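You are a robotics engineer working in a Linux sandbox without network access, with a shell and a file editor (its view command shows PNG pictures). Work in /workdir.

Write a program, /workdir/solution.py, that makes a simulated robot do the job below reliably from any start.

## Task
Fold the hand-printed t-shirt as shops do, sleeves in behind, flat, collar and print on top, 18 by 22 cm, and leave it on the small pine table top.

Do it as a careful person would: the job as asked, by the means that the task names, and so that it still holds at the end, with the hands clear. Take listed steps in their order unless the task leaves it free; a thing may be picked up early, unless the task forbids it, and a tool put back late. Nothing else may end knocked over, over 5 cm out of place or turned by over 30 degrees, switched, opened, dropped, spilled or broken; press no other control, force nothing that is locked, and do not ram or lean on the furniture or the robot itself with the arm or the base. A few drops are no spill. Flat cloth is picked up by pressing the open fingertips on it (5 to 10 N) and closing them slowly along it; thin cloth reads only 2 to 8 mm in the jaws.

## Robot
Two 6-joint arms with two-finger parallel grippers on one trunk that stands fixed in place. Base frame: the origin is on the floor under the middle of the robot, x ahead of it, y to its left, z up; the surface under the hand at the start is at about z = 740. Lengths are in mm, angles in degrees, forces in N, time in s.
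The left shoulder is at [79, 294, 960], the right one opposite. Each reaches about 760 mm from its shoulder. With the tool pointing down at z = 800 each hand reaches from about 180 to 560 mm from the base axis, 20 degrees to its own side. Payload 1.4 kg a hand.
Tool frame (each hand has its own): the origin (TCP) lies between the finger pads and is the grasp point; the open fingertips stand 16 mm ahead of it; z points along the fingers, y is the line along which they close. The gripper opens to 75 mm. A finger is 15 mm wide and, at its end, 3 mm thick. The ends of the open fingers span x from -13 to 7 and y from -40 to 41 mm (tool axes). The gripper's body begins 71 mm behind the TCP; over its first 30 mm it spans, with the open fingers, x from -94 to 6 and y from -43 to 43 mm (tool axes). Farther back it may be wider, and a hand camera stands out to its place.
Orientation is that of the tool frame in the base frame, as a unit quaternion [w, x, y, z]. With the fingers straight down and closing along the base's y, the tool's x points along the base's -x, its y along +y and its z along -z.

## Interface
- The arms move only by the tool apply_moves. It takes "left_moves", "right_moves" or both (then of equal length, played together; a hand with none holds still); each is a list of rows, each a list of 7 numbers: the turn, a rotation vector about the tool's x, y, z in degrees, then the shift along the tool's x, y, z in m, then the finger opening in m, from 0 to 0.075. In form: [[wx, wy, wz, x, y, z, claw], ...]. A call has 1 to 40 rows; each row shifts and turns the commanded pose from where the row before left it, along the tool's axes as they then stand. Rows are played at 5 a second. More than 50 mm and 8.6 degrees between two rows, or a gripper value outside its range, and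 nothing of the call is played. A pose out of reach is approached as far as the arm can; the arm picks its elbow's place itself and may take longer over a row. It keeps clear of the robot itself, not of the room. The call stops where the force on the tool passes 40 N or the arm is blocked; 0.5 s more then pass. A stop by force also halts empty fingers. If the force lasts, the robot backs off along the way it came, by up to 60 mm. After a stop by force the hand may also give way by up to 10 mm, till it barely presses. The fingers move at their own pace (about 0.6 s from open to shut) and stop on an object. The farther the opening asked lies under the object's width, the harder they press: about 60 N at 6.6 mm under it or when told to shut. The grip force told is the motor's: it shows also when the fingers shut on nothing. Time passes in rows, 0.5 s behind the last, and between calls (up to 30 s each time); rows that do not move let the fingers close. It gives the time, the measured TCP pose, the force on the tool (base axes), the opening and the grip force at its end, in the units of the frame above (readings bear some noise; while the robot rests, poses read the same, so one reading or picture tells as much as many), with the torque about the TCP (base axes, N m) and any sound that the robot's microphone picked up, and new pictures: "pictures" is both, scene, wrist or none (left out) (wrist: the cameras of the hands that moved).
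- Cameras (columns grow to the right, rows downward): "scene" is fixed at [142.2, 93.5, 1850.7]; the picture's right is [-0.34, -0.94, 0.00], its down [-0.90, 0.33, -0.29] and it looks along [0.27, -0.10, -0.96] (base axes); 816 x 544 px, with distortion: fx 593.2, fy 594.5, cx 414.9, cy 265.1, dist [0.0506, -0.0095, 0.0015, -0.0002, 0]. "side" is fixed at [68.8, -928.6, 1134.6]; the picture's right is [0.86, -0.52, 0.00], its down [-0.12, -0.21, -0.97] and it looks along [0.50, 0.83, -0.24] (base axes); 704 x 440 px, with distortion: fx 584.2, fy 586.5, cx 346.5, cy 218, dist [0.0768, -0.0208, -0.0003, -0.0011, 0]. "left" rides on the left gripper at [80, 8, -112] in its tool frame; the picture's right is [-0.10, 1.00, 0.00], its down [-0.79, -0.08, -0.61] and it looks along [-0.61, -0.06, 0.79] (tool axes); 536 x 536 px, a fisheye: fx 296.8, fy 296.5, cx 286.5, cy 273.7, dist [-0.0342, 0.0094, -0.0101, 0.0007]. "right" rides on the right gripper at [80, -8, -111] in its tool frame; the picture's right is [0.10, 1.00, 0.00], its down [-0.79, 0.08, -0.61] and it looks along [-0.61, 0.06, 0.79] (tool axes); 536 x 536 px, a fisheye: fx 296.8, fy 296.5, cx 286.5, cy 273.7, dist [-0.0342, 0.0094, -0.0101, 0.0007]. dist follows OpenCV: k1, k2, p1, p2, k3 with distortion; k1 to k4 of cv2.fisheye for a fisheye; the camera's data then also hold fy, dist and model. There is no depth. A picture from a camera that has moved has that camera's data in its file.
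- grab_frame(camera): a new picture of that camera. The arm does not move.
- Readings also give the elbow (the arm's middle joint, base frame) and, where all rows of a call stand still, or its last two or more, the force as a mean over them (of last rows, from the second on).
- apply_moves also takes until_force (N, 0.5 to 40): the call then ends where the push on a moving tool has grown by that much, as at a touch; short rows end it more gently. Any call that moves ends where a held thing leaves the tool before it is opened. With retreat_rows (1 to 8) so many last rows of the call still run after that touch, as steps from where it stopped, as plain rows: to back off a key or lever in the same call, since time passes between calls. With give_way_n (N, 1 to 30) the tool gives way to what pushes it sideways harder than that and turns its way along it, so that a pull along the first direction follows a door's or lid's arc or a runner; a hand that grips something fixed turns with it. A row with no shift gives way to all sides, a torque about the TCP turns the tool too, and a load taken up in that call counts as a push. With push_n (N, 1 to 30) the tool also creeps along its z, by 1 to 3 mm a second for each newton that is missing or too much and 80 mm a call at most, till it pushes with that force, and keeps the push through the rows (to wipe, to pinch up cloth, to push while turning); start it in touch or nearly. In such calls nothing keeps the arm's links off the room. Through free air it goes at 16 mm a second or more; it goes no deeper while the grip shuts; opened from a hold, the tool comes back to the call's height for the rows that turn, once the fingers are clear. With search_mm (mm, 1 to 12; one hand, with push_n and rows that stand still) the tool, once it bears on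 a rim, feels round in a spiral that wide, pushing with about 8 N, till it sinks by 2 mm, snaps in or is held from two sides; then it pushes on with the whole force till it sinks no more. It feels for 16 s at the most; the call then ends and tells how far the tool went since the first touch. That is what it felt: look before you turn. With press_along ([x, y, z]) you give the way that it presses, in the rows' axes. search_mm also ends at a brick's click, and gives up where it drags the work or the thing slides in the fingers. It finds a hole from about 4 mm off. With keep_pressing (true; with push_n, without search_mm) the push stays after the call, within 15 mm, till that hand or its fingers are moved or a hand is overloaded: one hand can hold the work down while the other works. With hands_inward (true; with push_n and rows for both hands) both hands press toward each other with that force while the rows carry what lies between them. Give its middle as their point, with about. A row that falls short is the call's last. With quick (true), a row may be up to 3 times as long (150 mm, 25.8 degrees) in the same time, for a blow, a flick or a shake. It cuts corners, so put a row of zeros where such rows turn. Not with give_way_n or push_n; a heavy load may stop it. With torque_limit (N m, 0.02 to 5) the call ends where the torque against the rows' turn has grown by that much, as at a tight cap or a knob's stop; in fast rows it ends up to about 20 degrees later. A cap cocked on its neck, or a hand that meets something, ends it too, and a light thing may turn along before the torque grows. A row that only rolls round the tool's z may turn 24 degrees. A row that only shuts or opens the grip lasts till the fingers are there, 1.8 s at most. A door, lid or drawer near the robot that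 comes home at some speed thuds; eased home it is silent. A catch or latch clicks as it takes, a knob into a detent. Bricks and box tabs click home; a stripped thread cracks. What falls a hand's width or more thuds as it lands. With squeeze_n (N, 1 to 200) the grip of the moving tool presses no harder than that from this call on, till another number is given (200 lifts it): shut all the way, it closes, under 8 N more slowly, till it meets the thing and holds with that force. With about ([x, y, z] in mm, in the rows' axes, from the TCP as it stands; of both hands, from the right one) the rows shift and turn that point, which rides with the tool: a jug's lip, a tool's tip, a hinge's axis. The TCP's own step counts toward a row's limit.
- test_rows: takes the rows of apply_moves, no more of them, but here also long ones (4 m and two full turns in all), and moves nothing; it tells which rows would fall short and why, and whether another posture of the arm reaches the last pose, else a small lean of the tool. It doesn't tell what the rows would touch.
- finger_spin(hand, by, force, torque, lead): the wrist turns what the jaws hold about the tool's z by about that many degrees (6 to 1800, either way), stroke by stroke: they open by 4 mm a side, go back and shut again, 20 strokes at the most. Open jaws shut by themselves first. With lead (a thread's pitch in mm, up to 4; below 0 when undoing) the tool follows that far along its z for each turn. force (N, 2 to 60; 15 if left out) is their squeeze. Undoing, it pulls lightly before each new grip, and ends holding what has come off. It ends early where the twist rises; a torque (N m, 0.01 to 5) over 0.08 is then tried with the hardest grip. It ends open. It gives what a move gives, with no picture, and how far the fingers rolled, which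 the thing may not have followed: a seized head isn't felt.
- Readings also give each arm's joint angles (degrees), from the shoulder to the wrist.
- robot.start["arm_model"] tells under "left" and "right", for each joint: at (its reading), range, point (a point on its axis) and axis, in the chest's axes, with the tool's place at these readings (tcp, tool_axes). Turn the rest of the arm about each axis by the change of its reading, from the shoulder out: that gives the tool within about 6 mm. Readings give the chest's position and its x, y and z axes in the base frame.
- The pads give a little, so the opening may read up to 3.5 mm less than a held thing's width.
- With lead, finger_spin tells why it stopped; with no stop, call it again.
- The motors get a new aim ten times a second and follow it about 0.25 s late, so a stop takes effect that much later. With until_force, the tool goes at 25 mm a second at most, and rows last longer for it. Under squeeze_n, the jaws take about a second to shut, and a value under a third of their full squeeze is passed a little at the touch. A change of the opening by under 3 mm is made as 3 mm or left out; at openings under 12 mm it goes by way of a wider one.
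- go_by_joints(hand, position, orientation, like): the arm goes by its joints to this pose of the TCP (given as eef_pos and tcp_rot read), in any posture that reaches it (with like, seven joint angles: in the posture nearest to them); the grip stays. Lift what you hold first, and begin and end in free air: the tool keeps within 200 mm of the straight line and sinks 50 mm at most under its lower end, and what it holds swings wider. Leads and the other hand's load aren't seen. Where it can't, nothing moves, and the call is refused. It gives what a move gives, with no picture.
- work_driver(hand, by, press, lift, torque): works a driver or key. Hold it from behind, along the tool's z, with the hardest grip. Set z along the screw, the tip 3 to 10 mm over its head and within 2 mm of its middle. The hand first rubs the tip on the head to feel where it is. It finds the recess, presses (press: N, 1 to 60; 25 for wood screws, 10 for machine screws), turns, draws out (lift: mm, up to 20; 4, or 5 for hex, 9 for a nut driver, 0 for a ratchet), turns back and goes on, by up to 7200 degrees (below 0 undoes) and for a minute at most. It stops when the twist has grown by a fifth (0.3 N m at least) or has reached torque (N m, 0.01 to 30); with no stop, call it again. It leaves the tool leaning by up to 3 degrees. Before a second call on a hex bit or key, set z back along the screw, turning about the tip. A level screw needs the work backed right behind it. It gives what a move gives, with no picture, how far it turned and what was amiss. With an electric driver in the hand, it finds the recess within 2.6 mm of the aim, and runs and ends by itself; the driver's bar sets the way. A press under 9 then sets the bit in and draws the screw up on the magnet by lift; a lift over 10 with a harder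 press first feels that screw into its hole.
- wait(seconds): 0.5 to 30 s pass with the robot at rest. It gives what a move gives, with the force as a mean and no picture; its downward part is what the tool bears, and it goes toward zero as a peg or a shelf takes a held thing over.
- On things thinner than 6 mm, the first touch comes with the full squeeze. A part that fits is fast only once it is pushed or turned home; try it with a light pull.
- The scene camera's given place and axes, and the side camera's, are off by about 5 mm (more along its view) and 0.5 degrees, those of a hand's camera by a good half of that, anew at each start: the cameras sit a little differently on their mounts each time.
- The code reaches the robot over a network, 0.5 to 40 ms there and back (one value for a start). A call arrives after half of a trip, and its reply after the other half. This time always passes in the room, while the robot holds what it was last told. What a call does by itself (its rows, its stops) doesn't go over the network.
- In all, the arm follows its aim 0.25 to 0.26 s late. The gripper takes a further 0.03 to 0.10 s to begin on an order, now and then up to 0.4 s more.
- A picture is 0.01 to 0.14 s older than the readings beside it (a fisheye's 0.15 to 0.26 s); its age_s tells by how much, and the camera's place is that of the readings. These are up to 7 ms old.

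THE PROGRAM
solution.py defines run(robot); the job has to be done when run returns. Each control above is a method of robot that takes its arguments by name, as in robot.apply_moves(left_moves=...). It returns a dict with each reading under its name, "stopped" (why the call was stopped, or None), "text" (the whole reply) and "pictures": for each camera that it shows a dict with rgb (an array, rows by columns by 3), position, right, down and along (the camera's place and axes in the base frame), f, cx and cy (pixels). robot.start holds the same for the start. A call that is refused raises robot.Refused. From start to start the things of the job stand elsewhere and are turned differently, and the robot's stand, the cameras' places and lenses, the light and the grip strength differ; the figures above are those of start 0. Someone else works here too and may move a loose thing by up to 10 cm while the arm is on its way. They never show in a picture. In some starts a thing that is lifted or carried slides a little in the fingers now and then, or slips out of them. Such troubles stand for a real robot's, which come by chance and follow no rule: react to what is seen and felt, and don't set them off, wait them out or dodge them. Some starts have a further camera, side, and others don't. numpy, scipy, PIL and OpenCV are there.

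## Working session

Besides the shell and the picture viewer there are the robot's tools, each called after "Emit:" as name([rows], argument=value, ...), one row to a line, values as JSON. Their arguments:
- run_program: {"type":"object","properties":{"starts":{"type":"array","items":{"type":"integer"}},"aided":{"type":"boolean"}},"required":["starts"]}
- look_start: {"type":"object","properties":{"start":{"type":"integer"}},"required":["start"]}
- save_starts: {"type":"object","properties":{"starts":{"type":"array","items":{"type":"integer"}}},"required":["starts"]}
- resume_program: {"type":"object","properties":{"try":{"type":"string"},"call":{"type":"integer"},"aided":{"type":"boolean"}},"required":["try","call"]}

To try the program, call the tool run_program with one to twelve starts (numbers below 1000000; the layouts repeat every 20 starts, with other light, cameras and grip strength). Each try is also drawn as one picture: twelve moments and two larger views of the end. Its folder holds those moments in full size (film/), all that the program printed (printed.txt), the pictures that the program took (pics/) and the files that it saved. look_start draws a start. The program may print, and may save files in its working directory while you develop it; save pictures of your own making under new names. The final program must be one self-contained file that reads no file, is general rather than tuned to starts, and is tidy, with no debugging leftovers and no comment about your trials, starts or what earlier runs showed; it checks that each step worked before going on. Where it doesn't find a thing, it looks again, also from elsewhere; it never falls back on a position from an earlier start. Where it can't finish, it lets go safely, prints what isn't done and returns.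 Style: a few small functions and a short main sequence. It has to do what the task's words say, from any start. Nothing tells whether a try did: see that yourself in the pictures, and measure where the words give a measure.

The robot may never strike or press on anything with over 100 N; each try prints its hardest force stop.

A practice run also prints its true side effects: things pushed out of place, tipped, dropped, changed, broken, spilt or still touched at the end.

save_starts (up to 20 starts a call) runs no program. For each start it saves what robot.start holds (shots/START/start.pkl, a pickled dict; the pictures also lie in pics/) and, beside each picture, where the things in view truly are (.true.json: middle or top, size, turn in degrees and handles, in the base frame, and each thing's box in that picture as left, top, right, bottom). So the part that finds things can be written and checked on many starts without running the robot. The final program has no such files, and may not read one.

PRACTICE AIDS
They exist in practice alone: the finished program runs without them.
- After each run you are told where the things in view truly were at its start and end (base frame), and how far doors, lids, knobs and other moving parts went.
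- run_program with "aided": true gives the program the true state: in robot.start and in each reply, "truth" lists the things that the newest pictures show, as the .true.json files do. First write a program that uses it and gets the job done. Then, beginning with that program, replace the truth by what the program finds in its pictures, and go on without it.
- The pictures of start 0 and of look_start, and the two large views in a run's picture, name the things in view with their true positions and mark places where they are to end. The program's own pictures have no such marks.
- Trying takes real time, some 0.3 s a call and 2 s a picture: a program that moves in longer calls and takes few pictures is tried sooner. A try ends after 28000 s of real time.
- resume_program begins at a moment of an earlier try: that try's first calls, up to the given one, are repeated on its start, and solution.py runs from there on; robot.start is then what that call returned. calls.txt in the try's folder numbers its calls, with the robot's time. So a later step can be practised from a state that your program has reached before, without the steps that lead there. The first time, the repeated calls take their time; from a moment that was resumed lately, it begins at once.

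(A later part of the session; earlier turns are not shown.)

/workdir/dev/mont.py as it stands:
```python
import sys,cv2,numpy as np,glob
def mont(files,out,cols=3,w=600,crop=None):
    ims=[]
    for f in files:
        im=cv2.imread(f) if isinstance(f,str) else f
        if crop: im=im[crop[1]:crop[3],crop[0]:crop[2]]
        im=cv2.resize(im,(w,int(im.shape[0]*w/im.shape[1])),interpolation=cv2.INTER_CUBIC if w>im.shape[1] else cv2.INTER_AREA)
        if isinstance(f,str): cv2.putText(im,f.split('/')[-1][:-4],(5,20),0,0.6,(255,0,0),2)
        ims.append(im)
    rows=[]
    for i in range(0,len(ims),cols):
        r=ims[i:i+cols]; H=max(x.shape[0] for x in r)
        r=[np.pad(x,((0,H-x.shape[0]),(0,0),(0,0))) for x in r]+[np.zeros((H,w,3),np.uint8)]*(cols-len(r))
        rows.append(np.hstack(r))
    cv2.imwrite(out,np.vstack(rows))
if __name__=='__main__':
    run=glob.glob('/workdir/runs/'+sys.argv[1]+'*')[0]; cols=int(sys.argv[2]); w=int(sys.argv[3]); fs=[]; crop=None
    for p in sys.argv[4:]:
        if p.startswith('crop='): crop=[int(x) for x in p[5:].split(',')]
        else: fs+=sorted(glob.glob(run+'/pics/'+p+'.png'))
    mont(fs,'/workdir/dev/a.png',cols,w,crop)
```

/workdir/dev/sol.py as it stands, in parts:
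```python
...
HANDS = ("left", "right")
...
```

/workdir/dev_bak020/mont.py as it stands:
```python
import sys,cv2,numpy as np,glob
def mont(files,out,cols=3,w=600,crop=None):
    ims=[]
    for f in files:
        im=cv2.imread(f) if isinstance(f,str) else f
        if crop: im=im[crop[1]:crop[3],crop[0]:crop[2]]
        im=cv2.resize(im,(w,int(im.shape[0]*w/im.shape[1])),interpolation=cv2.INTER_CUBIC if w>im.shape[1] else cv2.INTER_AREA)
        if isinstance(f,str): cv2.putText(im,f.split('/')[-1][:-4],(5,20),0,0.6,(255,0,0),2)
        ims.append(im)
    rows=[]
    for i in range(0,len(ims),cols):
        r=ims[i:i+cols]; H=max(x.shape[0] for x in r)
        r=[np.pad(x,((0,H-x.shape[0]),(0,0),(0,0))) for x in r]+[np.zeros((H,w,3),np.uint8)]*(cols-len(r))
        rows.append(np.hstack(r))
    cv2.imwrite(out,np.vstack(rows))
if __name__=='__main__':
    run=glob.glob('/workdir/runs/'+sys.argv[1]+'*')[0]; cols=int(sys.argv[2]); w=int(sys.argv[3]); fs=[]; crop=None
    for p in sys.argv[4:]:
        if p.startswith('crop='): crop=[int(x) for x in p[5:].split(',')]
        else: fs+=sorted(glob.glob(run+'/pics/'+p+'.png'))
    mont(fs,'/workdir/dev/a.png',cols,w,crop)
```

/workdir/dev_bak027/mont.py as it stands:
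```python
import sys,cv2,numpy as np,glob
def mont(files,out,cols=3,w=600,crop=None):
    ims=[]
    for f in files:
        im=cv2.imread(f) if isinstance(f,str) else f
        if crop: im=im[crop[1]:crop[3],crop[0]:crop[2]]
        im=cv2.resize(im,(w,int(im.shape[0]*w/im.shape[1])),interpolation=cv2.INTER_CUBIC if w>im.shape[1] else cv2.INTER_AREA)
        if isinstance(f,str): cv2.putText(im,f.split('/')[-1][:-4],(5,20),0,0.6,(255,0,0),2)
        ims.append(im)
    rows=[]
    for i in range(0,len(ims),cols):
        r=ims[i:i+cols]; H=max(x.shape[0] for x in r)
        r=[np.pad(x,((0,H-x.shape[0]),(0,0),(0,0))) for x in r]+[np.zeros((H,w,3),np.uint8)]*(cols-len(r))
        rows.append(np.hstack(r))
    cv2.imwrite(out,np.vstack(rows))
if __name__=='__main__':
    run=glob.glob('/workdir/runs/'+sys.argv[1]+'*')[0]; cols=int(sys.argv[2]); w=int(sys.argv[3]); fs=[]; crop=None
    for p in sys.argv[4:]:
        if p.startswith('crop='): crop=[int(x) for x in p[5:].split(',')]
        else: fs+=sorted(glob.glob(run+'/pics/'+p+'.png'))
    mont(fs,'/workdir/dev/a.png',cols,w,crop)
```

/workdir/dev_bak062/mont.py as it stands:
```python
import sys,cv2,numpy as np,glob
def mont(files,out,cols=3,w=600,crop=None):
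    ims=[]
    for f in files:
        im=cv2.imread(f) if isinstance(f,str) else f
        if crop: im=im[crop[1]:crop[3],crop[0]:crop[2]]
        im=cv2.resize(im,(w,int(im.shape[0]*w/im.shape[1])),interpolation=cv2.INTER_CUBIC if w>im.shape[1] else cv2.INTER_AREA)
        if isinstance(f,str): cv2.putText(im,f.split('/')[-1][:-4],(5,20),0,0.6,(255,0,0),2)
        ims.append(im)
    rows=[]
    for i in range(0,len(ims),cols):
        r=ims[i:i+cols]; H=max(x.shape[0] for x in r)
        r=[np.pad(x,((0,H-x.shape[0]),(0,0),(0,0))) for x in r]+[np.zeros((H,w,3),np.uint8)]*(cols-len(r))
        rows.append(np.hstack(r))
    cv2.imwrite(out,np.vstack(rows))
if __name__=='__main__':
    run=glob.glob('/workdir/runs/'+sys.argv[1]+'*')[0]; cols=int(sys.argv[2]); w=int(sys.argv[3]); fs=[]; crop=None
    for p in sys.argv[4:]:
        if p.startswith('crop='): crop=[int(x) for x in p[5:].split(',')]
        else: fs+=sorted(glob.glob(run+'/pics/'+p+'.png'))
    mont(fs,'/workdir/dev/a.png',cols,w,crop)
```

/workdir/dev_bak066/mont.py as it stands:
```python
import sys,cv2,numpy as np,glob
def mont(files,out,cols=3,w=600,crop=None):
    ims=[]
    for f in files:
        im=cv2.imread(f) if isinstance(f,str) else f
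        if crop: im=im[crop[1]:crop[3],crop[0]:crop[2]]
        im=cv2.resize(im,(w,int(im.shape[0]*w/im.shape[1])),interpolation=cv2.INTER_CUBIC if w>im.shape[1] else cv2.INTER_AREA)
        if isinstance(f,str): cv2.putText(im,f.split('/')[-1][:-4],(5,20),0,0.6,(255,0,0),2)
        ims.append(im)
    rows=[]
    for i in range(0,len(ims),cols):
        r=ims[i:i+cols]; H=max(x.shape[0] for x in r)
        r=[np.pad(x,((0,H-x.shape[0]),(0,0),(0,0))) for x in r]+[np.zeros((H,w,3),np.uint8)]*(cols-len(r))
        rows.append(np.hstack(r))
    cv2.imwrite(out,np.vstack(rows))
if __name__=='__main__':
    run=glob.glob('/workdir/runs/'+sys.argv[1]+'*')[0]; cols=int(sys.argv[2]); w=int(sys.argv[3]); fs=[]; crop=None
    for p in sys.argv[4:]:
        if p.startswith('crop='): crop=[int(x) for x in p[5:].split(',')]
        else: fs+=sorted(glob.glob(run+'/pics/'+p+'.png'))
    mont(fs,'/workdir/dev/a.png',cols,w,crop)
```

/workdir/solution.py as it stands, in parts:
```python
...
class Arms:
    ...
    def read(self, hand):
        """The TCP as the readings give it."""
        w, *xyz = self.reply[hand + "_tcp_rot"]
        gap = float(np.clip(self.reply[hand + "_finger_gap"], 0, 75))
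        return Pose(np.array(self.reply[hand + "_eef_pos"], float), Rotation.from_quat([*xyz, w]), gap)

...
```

View /workdir/dev/a.png

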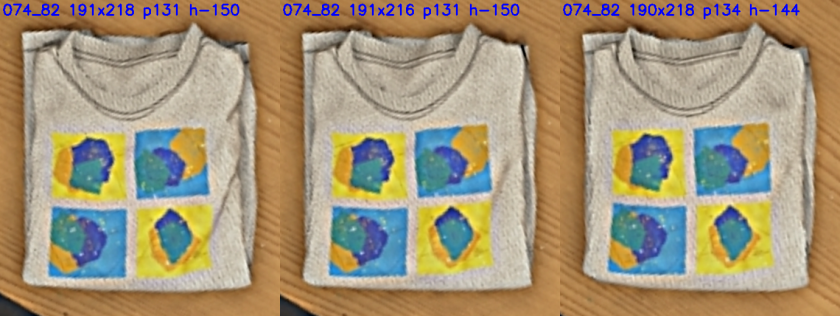

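Emit:
run_program(starts=[108,109,110,111,112,113,114,115,116,117,118,119])

```text
start 108: the program ran to its end; ended at 261 s after 192 calls; force stops 0; side effects: none; picture: runs/075_start108/film.png
truly, at the start (base frame, mm): small pine table top top [570.0, -139.0, 740.0], turned -90.0 degrees; hand-printed t-shirt middle [557.0, -195.0, 742.0], its own corners (two of the hem, then the upper outer ends) [[336.0, -375.0, 742.0], [316.0, -43.0, 742.0], [656.0, 64.0, 743.0], [687.0, -439.0, 743.0]], the middle of its top edge [760.0, -182.0, 742.0], 100% lying open
truly, at the end (base frame, mm): small pine table top top [570.0, -139.0, 740.0], turned -90.0 degrees; hand-printed t-shirt middle [430.0, -61.0, 753.0], its own corners (two of the hem, then the upper outer ends) [[499.0, 22.0, 753.0], [516.0, -7.0, 755.0], [450.0, -23.0, 746.0], [481.0, -99.0, 755.0]], the middle of its top edge [518.0, -6.0, 758.0], 25% lying open; red boat layer middle [395.0, -650.0, 791.0], turned -90.0 degrees; green dune layer middle [438.0, -649.0, 791.0], turned -90.0 degrees; yellow sky layer middle [479.0, -650.0, 791.0], turned -90.0 degrees; blue wave layer middle [521.0, -650.0, 791.0], turned -90.0 degrees; layer stand middle [500.0, -650.0, 751.0], turned -90.0 degrees; white window layer middle [561.0, -649.0, 791.0], turned -90.0 degrees
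The folded shirt measures 172 by 214 mm.

start 109: the program ran to its end; ended at 265 s after 191 calls; force stops 0; side effects: none; picture: runs/075_start109/film.png
truly, at the start (base frame, mm): small pine table top top [420.0, -39.0, 740.0], turned -90.0 degrees; hand-printed t-shirt middle [437.0, -2.0, 742.0], its own corners (two of the hem, then the upper outer ends) [[195.0, -152.0, 742.0], [218.0, 180.0, 742.0], [569.0, 242.0, 743.0], [534.0, -262.0, 743.0]], the middle of its top edge [639.0, -16.0, 742.0], 100% lying open
truly, at the end (base frame, mm): small pine table top top [420.0, -39.0, 740.0], turned -90.0 degrees; hand-printed t-shirt middle [437.0, 11.0, 753.0], its own corners (two of the hem, then the upper outer ends) [[528.0, 82.0, 751.0], [538.0, 31.0, 756.0], [466.0, 28.0, 750.0], [451.0, -32.0, 756.0]], the middle of its top edge [528.0, 43.0, 746.0], 26% lying open; red boat layer middle [245.0, -549.0, 791.0], turned -90.0 degrees; green dune layer middle [289.0, -549.0, 791.0], turned -90.0 degrees; yellow sky layer middle [329.0, -549.0, 791.0], turned -90.0 degrees; blue wave layer middle [371.0, -549.0, 791.0], turned -90.0 degrees; layer stand middle [350.0, -549.0, 751.0], turned -90.0 degrees; white window layer middle [411.0, -549.0, 791.0], turned -90.0 degrees; purple cliff layer middle [455.0, -549.0, 791.0], turned -90.0 degrees; tunnel card plinth middle [325.0, -739.0, 750.0], turned -90.0 degrees
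The folded shirt measures 180 by 212 mm.

start 110: the program ran to its end; ended at 267 s after 190 calls; force stops 0; side effects: none; picture: runs/075_start110/film.png
truly, at the start (base frame, mm): small pine table top top [470.0, -89.0, 740.0], turned -90.0 degrees; hand-printed t-shirt middle [493.0, -71.0, 742.0], its own corners (two of the hem, then the upper outer ends) [[270.0, -248.0, 742.0], [254.0, 85.0, 742.0], [596.0, 187.0, 743.0], [620.0, -317.0, 743.0]], the middle of its top edge [696.0, -61.0, 742.0], 100% lying open
truly, at the end (base frame, mm): small pine table top top [470.0, -89.0, 740.0], turned -90.0 degrees; hand-printed t-shirt middle [445.0, -44.0, 753.0], its own corners (two of the hem, then the upper outer ends) [[524.0, 41.0, 752.0], [541.0, -9.0, 754.0], [479.0, -6.0, 745.0], [479.0, -93.0, 760.0]], the middle of its top edge [528.0, 3.0, 747.0], 26% lying open; red boat layer middle [295.0, -600.0, 791.0], turned -90.0 degrees; green dune layer middle [338.0, -599.0, 791.0], turned -90.0 degrees; yellow sky layer middle [379.0, -600.0, 791.0], turned -90.0 degrees; blue wave layer middle [421.0, -600.0, 791.0], turned -90.0 degrees; layer stand middle [400.0, -600.0, 751.0], turned -90.0 degrees; white window layer middle [461.0, -599.0, 791.0], turned -90.0 degrees; purple cliff layer middle [505.0, -599.0, 791.0], turned -90.0 degrees; tunnel card plinth middle [375.0, -789.0, 750.0], turned -90.0 degrees
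The folded shirt measures 182 by 213 mm.

start 111: the program ran to its end; ended at 301 s after 214 calls; force stops 0; side effects: none; picture: runs/075_start111/film.png
truly, at the start (base frame, mm): small pine table top top [470.0, -139.0, 740.0], turned -90.0 degrees; hand-printed t-shirt middle [489.0, -100.0, 742.0], its own corners (two of the hem, then the upper outer ends) [[240.0, -239.0, 742.0], [278.0, 92.0, 742.0], [632.0, 138.0, 743.0], [575.0, -363.0, 743.0]], the middle of its top edge [691.0, -122.0, 742.0], 100% lying open
truly, at the end (base frame, mm): small pine table top top [470.0, -139.0, 740.0], turned -90.0 degrees; hand-printed t-shirt middle [433.0, -11.0, 753.0], its own corners (two of the hem, then the upper outer ends) [[534.0, 49.0, 752.0], [534.0, 10.0, 753.0], [481.0, -20.0, 751.0], [437.0, -65.0, 758.0]], the middle of its top edge [533.0, 10.0, 757.0], 25% lying open; red boat layer middle [295.0, -649.0, 791.0], turned -90.0 degrees; green dune layer middle [339.0, -649.0, 791.0], turned -90.0 degrees; yellow sky layer middle [379.0, -649.0, 791.0], turned -90.0 degrees; blue wave layer middle [421.0, -649.0, 791.0], turned -90.0 degrees; layer stand middle [400.0, -649.0, 751.0], turned -90.0 degrees; white window layer middle [461.0, -649.0, 791.0], turned -90.0 degrees; purple cliff layer middle [505.0, -649.0, 791.0], turned -90.0 degrees; tunnel card plinth middle [375.0, -839.0, 750.0], turned -90.0 degrees
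Trying again: a hand did not catch the cloth.
Trying again: a hand did not catch the cloth.
The folded shirt measures 178 by 218 mm.

start 112: the program ran to its end; ended at 262 s after 188 calls; force stops 0; side effects: none; picture: runs/075_start112/film.png
truly, at the start (base frame, mm): small pine table top top [520.0, -89.0, 740.0], turned -90.0 degrees; hand-printed t-shirt middle [514.0, -75.0, 742.0], its own corners (two of the hem, then the upper outer ends) [[259.0, -203.0, 742.0], [311.0, 126.0, 742.0], [667.0, 157.0, 743.0], [588.0, -342.0, 743.0]], the middle of its top edge [714.0, -106.0, 742.0], 100% lying open
truly, at the end (base frame, mm): small pine table top top [520.0, -89.0, 740.0], turned -90.0 degrees; hand-printed t-shirt middle [428.0, -15.0, 753.0], its own corners (two of the hem, then the upper outer ends) [[522.0, 63.0, 756.0], [533.0, 14.0, 752.0], [484.0, -15.0, 749.0], [429.0, -56.0, 765.0]], the middle of its top edge [507.0, 15.0, 751.0], 27% lying open; red boat layer middle [345.0, -599.0, 791.0], turned -90.0 degrees; green dune layer middle [389.0, -599.0, 791.0], turned -90.0 degrees; yellow sky layer middle [429.0, -599.0, 791.0], turned -90.0 degrees; blue wave layer middle [471.0, -599.0, 791.0], turned -90.0 degrees; layer stand middle [450.0, -599.0, 751.0], turned -90.0 degrees; white window layer middle [511.0, -599.0, 791.0], turned -90.0 degrees; purple cliff layer middle [555.0, -599.0, 791.0], turned -90.0 degrees; tunnel card plinth middle [425.0, -789.0, 750.0], turned -90.0 degrees
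The folded shirt measures 183 by 224 mm.

start 113: the program ran to its end; ended at 299 s after 214 calls; force stops 0; side effects: none; picture: runs/075_start113/film.png
truly, at the start (base frame, mm): small pine table top top [470.0, -89.0, 740.0], turned -90.0 degrees; hand-printed t-shirt middle [496.0, -114.0, 742.0], its own corners (two of the hem, then the upper outer ends) [[301.0, -322.0, 742.0], [237.0, 5.0, 742.0], [560.0, 156.0, 743.0], [657.0, -339.0, 743.0]], the middle of its top edge [695.0, -74.0, 742.0], 100% lying open; yellow sky layer middle [379.0, -600.0, 791.0], turned -90.0 degrees
truly, at the end (base frame, mm): small pine table top top [470.0, -89.0, 740.0], turned -90.0 degrees; hand-printed t-shirt middle [424.0, 10.0, 752.0], its own corners (two of the hem, then the upper outer ends) [[517.0, 82.0, 752.0], [521.0, 29.0, 753.0], [457.0, 56.0, 750.0], [440.0, -31.0, 757.0]], the middle of its top edge [514.0, 50.0, 746.0], 27% lying open; red boat layer middle [295.0, -600.0, 791.0], turned -90.0 degrees; green dune layer middle [338.0, -599.0, 791.0], turned -90.0 degrees; yellow sky layer middle [379.0, -600.0, 791.0], turned -90.0 degrees; blue wave layer middle [421.0, -600.0, 791.0], turned -90.0 degrees; layer stand middle [400.0, -600.0, 751.0], turned -90.0 degrees; white window layer middle [461.0, -599.0, 791.0], turned -90.0 degrees; purple cliff layer middle [505.0, -599.0, 791.0], turned -90.0 degrees; tunnel card plinth middle [375.0, -789.0, 750.0], turned -90.0 degrees
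The folded shirt measures 186 by 214 mm.

start 114: the program ran to its end; ended at 260 s after 187 calls; force stops 0; side effects: none; picture: runs/075_start114/film.png
truly, at the start (base frame, mm): small pine table top top [470.0, -39.0, 740.0], turned -90.0 degrees; hand-printed t-shirt middle [475.0, -9.0, 742.0], its own corners (two of the hem, then the upper outer ends) [[295.0, -231.0, 742.0], [208.0, 91.0, 742.0], [519.0, 264.0, 743.0], [652.0, -223.0, 743.0]], the middle of its top edge [671.0, 44.0, 742.0], 100% lying open
truly, at the end (base frame, mm): small pine table top top [470.0, -39.0, 740.0], turned -90.0 degrees; hand-printed t-shirt middle [449.0, -31.0, 753.0], its own corners (two of the hem, then the upper outer ends) [[528.0, 41.0, 757.0], [542.0, 2.0, 752.0], [487.0, -19.0, 749.0], [490.0, -72.0, 761.0]], the middle of its top edge [523.0, 29.0, 751.0], 26% lying open; red boat layer middle [295.0, -550.0, 791.0], turned -90.0 degrees; green dune layer middle [338.0, -549.0, 791.0], turned -90.0 degrees; yellow sky layer middle [379.0, -550.0, 791.0], turned -90.0 degrees; blue wave layer middle [421.0, -550.0, 791.0], turned -90.0 degrees; layer stand middle [400.0, -550.0, 751.0], turned -90.0 degrees; white window layer middle [461.0, -549.0, 791.0], turned -90.0 degrees; purple cliff layer middle [505.0, -549.0, 791.0], turned -90.0 degrees; tunnel card plinth middle [375.0, -739.0, 750.0], turned -90.0 degrees
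The folded shirt measures 183 by 210 mm.

start 115: the program ran to its end; ended at 261 s after 188 calls; force stops 0; side effects: none; picture: runs/075_start115/film.png
truly, at the start (base frame, mm): small pine table top top [470.0, 11.0, 740.0], turned -90.0 degrees; hand-printed t-shirt middle [478.0, 11.0, 742.0], its own corners (two of the hem, then the upper outer ends) [[304.0, -215.0, 742.0], [208.0, 104.0, 742.0], [516.0, 285.0, 743.0], [660.0, -198.0, 743.0]], the middle of its top edge [672.0, 69.0, 742.0], 100% lying open
truly, at the end (base frame, mm): small pine table top top [470.0, 11.0, 740.0], turned -90.0 degrees; hand-printed t-shirt middle [435.0, -9.0, 752.0], its own corners (two of the hem, then the upper outer ends) [[523.0, 62.0, 753.0], [531.0, 14.0, 754.0], [444.0, 54.0, 754.0], [460.0, -69.0, 755.0]], the middle of its top edge [529.0, 32.0, 752.0], 26% lying open; red boat layer middle [295.0, -500.0, 791.0], turned -90.0 degrees; green dune layer middle [338.0, -499.0, 791.0], turned -90.0 degrees; yellow sky layer middle [379.0, -500.0, 791.0], turned -90.0 degrees; blue wave layer middle [421.0, -500.0, 791.0], turned -90.0 degrees; layer stand middle [400.0, -500.0, 751.0], turned -90.0 degrees; white window layer middle [461.0, -499.0, 791.0], turned -90.0 degrees; tunnel card plinth middle [375.0, -689.0, 750.0], turned -90.0 degrees; purple cliff layer middle [505.0, -499.0, 791.0], turned -90.0 degrees
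The folded shirt measures 178 by 215 mm.

start 116: the program ran to its end; ended at 299 s after 216 calls; force stops 0; side effects: none; picture: runs/075_start116/film.png
truly, at the start (base frame, mm): small pine table top top [520.0, -39.0, 740.0], turned -90.0 degrees; hand-printed t-shirt middle [499.0, -90.0, 742.0], its own corners (two of the hem, then the upper outer ends) [[291.0, -285.0, 742.0], [248.0, 45.0, 742.0], [581.0, 175.0, 743.0], [645.0, -326.0, 743.0]], the middle of its top edge [700.0, -64.0, 742.0], 100% lying open
truly, at the end (base frame, mm): small pine table top top [520.0, -39.0, 740.0], turned -90.0 degrees; hand-printed t-shirt middle [422.0, -37.0, 753.0], its own corners (two of the hem, then the upper outer ends) [[512.0, 24.0, 756.0], [525.0, -19.0, 752.0], [461.0, -26.0, 745.0], [453.0, -89.0, 763.0]], the middle of its top edge [520.0, -14.0, 753.0], 26% lying open; red boat layer middle [345.0, -550.0, 791.0], turned -90.0 degrees; green dune layer middle [388.0, -549.0, 791.0], turned -90.0 degrees; yellow sky layer middle [429.0, -550.0, 791.0], turned -90.0 degrees; blue wave layer middle [471.0, -550.0, 791.0], turned -90.0 degrees; layer stand middle [450.0, -550.0, 751.0], turned -90.0 degrees; white window layer middle [511.0, -549.0, 791.0], turned -90.0 degrees; tunnel card plinth middle [425.0, -739.0, 750.0], turned -90.0 degrees; purple cliff layer middle [555.0, -549.0, 791.0], turned -90.0 degrees
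The folded shirt measures 180 by 213 mm.

start 117: the program ran to its end; ended at 264 s after 190 calls; force stops 0; side effects: none; picture: runs/075_start117/film.png
truly, at the start (base frame, mm): small pine table top top [520.0, -89.0, 740.0], turned -90.0 degrees; hand-printed t-shirt middle [515.0, -79.0, 742.0], its own corners (two of the hem, then the upper outer ends) [[336.0, -301.0, 742.0], [247.0, 20.0, 742.0], [559.0, 194.0, 743.0], [693.0, -292.0, 743.0]], the middle of its top edge [710.0, -25.0, 742.0], 100% lying open
truly, at the end (base frame, mm): small pine table top top [520.0, -89.0, 740.0], turned -90.0 degrees; hand-printed t-shirt middle [441.0, 3.0, 753.0], its own corners (two of the hem, then the upper outer ends) [[524.0, 72.0, 751.0], [529.0, 29.0, 753.0], [495.0, -5.0, 748.0], [466.0, -30.0, 761.0]], the middle of its top edge [530.0, 53.0, 749.0], 26% lying open; red boat layer middle [345.0, -600.0, 791.0], turned -90.0 degrees; green dune layer middle [388.0, -599.0, 791.0], turned -90.0 degrees; yellow sky layer middle [429.0, -600.0, 791.0], turned -90.0 degrees; blue wave layer middle [471.0, -600.0, 791.0], turned -90.0 degrees; layer stand middle [450.0, -600.0, 751.0], turned -90.0 degrees; white window layer middle [511.0, -599.0, 791.0], turned -90.0 degrees; purple cliff layer middle [555.0, -599.0, 791.0], turned -90.0 degrees; tunnel card plinth middle [425.0, -789.0, 750.0], turned -90.0 degrees
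The folded shirt measures 191 by 213 mm.

start 118: the program ran to its end; ended at 267 s after 189 calls; force stops 0; side effects: none; picture: runs/075_start118/film.png
truly, at the start (base frame, mm): small pine table top top [470.0, -39.0, 740.0], turned -90.0 degrees; hand-printed t-shirt middle [475.0, -94.0, 742.0], its own corners (two of the hem, then the upper outer ends) [[250.0, -269.0, 742.0], [237.0, 63.0, 742.0], [580.0, 163.0, 743.0], [600.0, -341.0, 743.0]], the middle of its top edge [678.0, -86.0, 742.0], 100% lying open
truly, at the end (base frame, mm): small pine table top top [470.0, -39.0, 740.0], turned -90.0 degrees; hand-printed t-shirt middle [420.0, -5.0, 753.0], its own corners (two of the hem, then the upper outer ends) [[511.0, 45.0, 756.0], [516.0, 1.0, 750.0], [441.0, 50.0, 751.0], [435.0, -60.0, 757.0]], the middle of its top edge [523.0, 29.0, 749.0], 26% lying open; red boat layer middle [295.0, -550.0, 791.0], turned -90.0 degrees; green dune layer middle [338.0, -549.0, 791.0], turned -90.0 degrees; yellow sky layer middle [379.0, -550.0, 791.0], turned -90.0 degrees; blue wave layer middle [421.0, -550.0, 791.0], turned -90.0 degrees; layer stand middle [400.0, -550.0, 751.0], turned -90.0 degrees; white window layer middle [461.0, -549.0, 791.0], turned -90.0 degrees; purple cliff layer middle [505.0, -549.0, 791.0], turned -90.0 degrees; tunnel card plinth middle [375.0, -739.0, 750.0], turned -90.0 degrees
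The folded shirt measures 183 by 222 mm.

start 119: the program ran to its end; ended at 259 s after 185 calls; force stops 0; side effects: none; picture: runs/075_start119/film.png
truly, at the start (base frame, mm): small pine table top top [420.0, -139.0, 740.0], turned -90.0 degrees; hand-printed t-shirt middle [440.0, -186.0, 742.0], its own corners (two of the hem, then the upper outer ends) [[171.0, -282.0, 742.0], [263.0, 38.0, 742.0], [620.0, 25.0, 743.0], [481.0, -460.0, 743.0]], the middle of its top edge [635.0, -242.0, 742.0], 100% lying open
truly, at the end (base frame, mm): small pine table top top [420.0, -139.0, 740.0], turned -90.0 degrees; hand-printed t-shirt middle [432.0, -11.0, 753.0], its own corners (two of the hem, then the upper outer ends) [[521.0, 57.0, 756.0], [525.0, 13.0, 753.0], [452.0, 49.0, 755.0], [464.0, -71.0, 755.0]], the middle of its top edge [529.0, 28.0, 753.0], 26% lying open; red boat layer middle [245.0, -650.0, 791.0], turned -90.0 degrees; green dune layer middle [288.0, -649.0, 791.0], turned -90.0 degrees; yellow sky layer middle [329.0, -650.0, 791.0], turned -90.0 degrees; blue wave layer middle [371.0, -650.0, 791.0], turned -90.0 degrees; layer stand middle [350.0, -650.0, 751.0], turned -90.0 degrees; white window layer middle [411.0, -649.0, 791.0], turned -90.0 degrees; purple cliff layer middle [455.0, -649.0, 791.0], turned -90.0 degrees; tunnel card plinth middle [325.0, -839.0, 750.0], turned -90.0 degrees
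The folded shirt measures 190 by 218 mm.
```

```bash
cd /workdir; python3 dev/t41.py 075 | cut -c1-200; python3 dev/t8.py 075; for s in 111 113 116; do ls runs/075_start$s/pics | grep png | tr '\n' ' ' | sed 's/.png//g'; echo; done
```

```text
075_108 [91, 91, 91, 91] [93, 91, 91, 90] [168, 170, 169, 166] [172, 170, 168, 166] [172, 171, 160, 163]
075_109 [89, 90, 88, 87] [89, 87, 86, 86] [173, 177, 176, 177] [176, 175, 177, 177] [178, 179, 176, 179]
075_110 [89, 87, 83, 83] [88, 85, 82, 82] [173, 175, 173, 173] [175, 173, 174, 174] [175, 176, 173, 172]
075_111 [95, 95, 93, 91] [96, 93, 91, 90] [93, 93, 93, 91] [93, 91, 92, 90] [173, 175, 173, 170] [176, 175, 174, 170] [177, 178, 171, 168]
075_112 [92, 91, 89, 88] [93, 89, 88, 87] [175, 177, 178, 176] [177, 178, 179, 176] [178, 180, 178, 178]
075_113 [89, 88, 84, 84] [89, 86, 84, 83] [189, 184, 180, 177] [179, 183, 180, 177] [167, 176, 178, 177] [173, 174, 177, 177] [175, 179, 176, 179]
075_114 [83, 84, 81, 82] [82, 82, 79, 81] [167, 174, 173, 173] [175, 178, 177, 175] [175, 181, 177, 177]
075_115 [87, 91, 87, 84] [85, 87, 84, 83] [175, 180, 177, 172] [176, 178, 176, 172] [177, 181, 176, 172]
075_116 [86, 91, 91, 90] [88, 90, 90, 89] [184, 184, 178, 174] [181, 183, 178, 174] [169, 178, 178, 175] [172, 178, 179, 175] [173, 181, 178, 176]
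075_117 [90, 91, 88, 87] [95, 90, 86, 87] [176, 176, 177, 177] [178, 179, 178, 176] [179, 182, 176, 175]
075_118 [85, 87, 85, 82] [86, 85, 83, 82] [174, 181, 178, 173] [174, 176, 178, 173] [177, 182, 175, 176]
075_119 [89, 85, 82, 80] [88, 84, 81, 79] [175, 175, 174, 174] [175, 171, 174, 172] [176, 174, 172, 174]
075_start108 172 x 214 p130; 075_start109 180 x 212 p127; 075_start110 182 x 213 p127; 075_start111 178 x 218 p128; 075_start112 183 x 224 p117; 075_start113 186 x 214 p132; 075_start114 183 x 210 p131; 075_start115 178 x 215 p138; 075_start116 180 x 213 p133; 075_start117 191 x 213 p137; 075_start118 183 x 222 p138; 075_start119 190 x 218 p138; 000_left 000_right 000_scene 000_side 004_scene 006_left 006_right 008_scene 023_scene 025_left 025_right 027_scene 031_left 031_right 061_scene 063_left 063_right 065_scene 079_scene 081_left 081_right 083_scene 088_left 088_right 098_scene 100_left 100_right 102_scene 106_left 106_right 116_scene 118_left 118_right 119_scene 123_left 123_right 152_scene 154_left 154_right 155_scene 172_scene 194_scene 196_left 196_right 197_scene 201_left 201_right 204_scene 212_scene 225_scene 242_scene 
000_left 000_right 000_scene 000_side 004_scene 006_left 006_right 008_scene 025_scene 027_left 027_right 029_scene 034_left 034_right 065_scene 067_left 067_right 069_scene 086_scene 088_left 088_right 090_scene 095_left 095_right 125_scene 139_scene 152_scene 154_left 154_right 155_scene 173_scene 195_scene 197_left 197_right 198_scene 203_left 203_right 206_scene 214_scene 227_scene 244_scene 
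000_left 000_right 000_scene 000_side 004_scene 006_left 006_right 008_scene 025_scene 027_left 027_right 029_scene 034_left 034_right 065_scene 067_left 067_right 069_scene 084_scene 086_left 086_right 088_scene 093_left 093_right 123_scene 137_scene 150_scene 152_left 152_right 153_scene 174_scene 196_scene 198_left 198_right 199_scene 204_left 204_right 207_scene 215_scene 228_scene 245_scene 
```

View /workdir/dev/a.png

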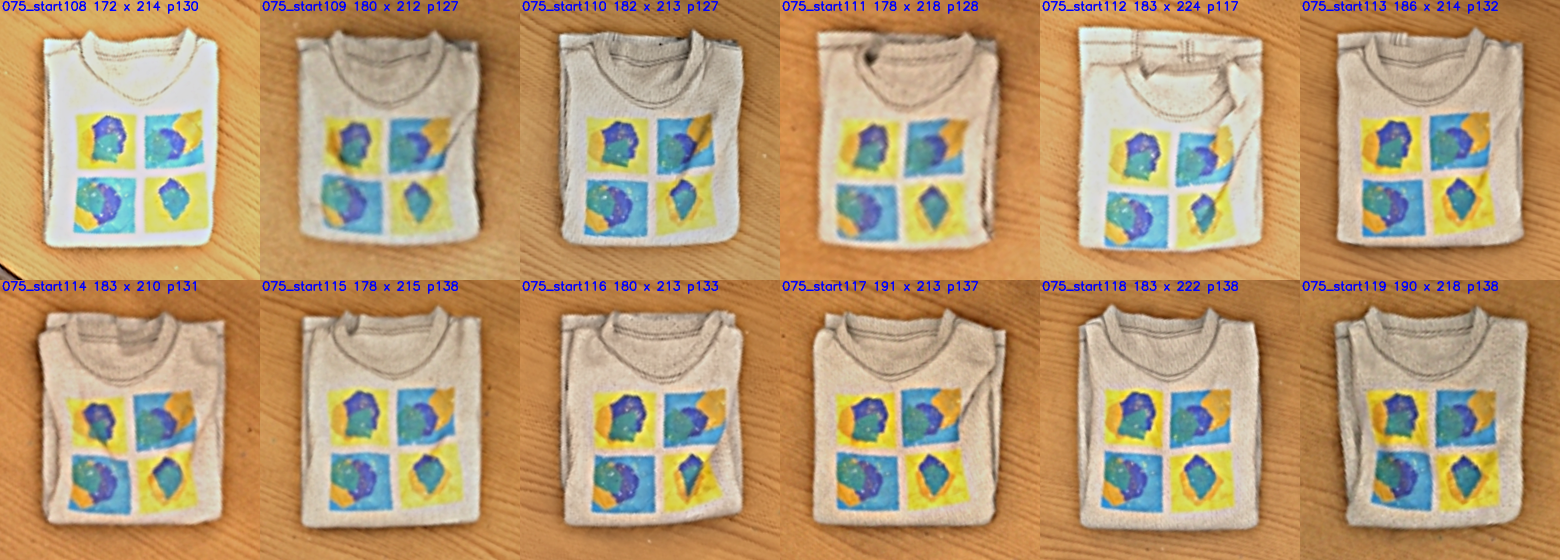

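View /workdir/runs/075_start112/film.png

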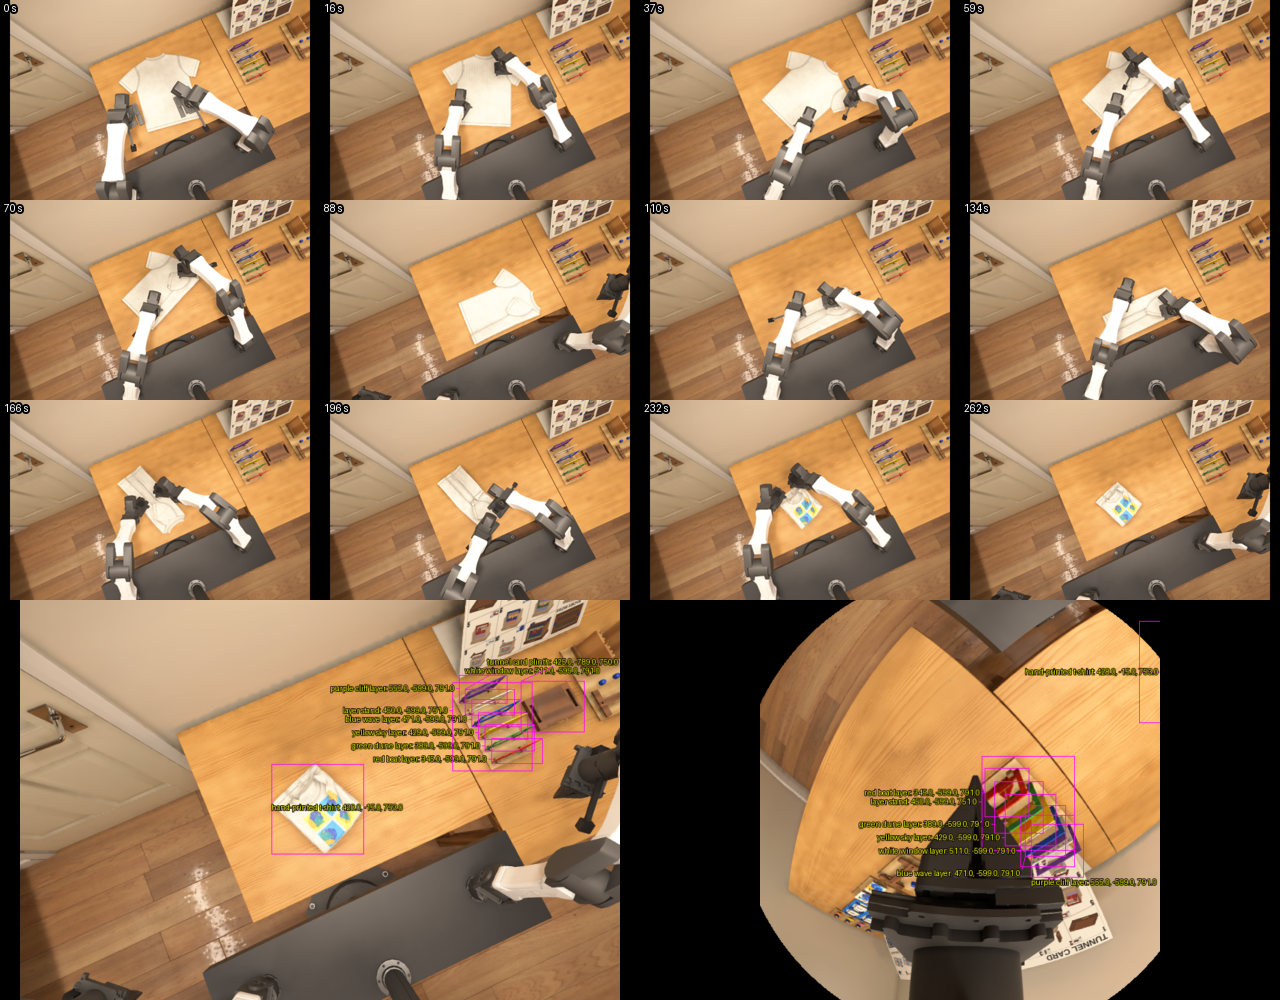

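```bash
cd /workdir; cat > dev/t43.py <<'EOF'
import sys; sys.path.insert(0,'/workdir/dev')
from t34 import *
ims=[]
for h in HANDS:
    for n in ('088','106','123'):
        im=cv2.imread(f'/workdir/runs/075_start111/pics/{n}_{h}.png')[130:430,130:450].copy(); cv2.putText(im,n+h,(4,20),0,0.6,(255,0,0),2); ims.append(im)
mont(ims,'/workdir/dev/a.png',3,480)
EOF
python3 dev/t43.py
```

```text
(no output)
```

View /workdir/dev/a.png

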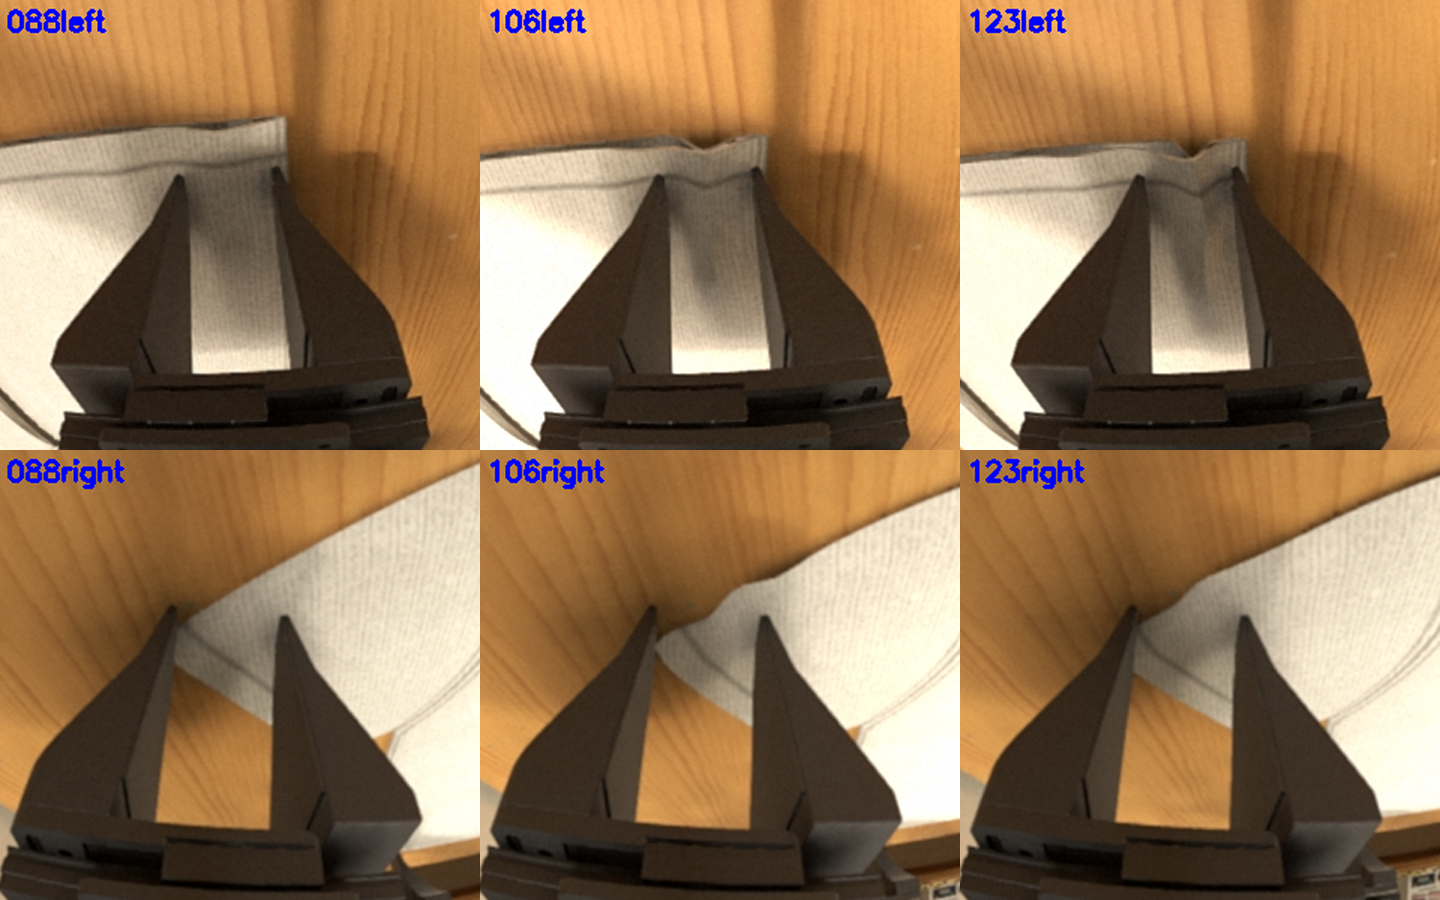

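```bash
cd /workdir; cmp solution.py final_v4.py && echo "same as tested build"; python3 -c "import ast;ast.parse(open('solution.py').read())"; grep -n "open(\|imread\|imwrite\|truth\|pickle\|DBG" solution.py; grep -n "^import\|^from" solution.py; tail -24 solution.py
```

```text
same as tested build
9:from collections import namedtuple
10:from contextlib import suppress
11:from functools import partial
13:import cv2
14:import numpy as np
15:from scipy import ndimage
16:from scipy.optimize import least_squares
17:from scipy.spatial.transform import Rotation
            print(f"Trying again: {mishap}.")
            let_go(arms)
            look(arms, shirt)
    raise Trouble("a step failed time after time")


def run(robot):
    arms, undone = Arms(robot), "the sides are not both folded in"
    try:
        shirt = see(arms, Shirt)
        first, second, last = work_places(shirt)
        work_at(arms, shirt, first, fold_side, FIRST_SIDE)
        work_at(arms, shirt, second, fold_side, SECOND_SIDE)
        undone = "the shirt is not folded in half"
        work_at(arms, shirt, second, narrow_hem)
        work_at(arms, shirt, last, set_creases)
        work_at(arms, shirt, last, fold_in_half)
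        undone = "the shirt is not folded neatly"
        finish(arms, shirt)
    except Exception as trouble:    # whatever went wrong, the hands have to let go
        print(f"Not done: {undone} ({trouble}).")
        with suppress(Trouble, robot.Refused):
            let_go(arms)
            arms.park()
```

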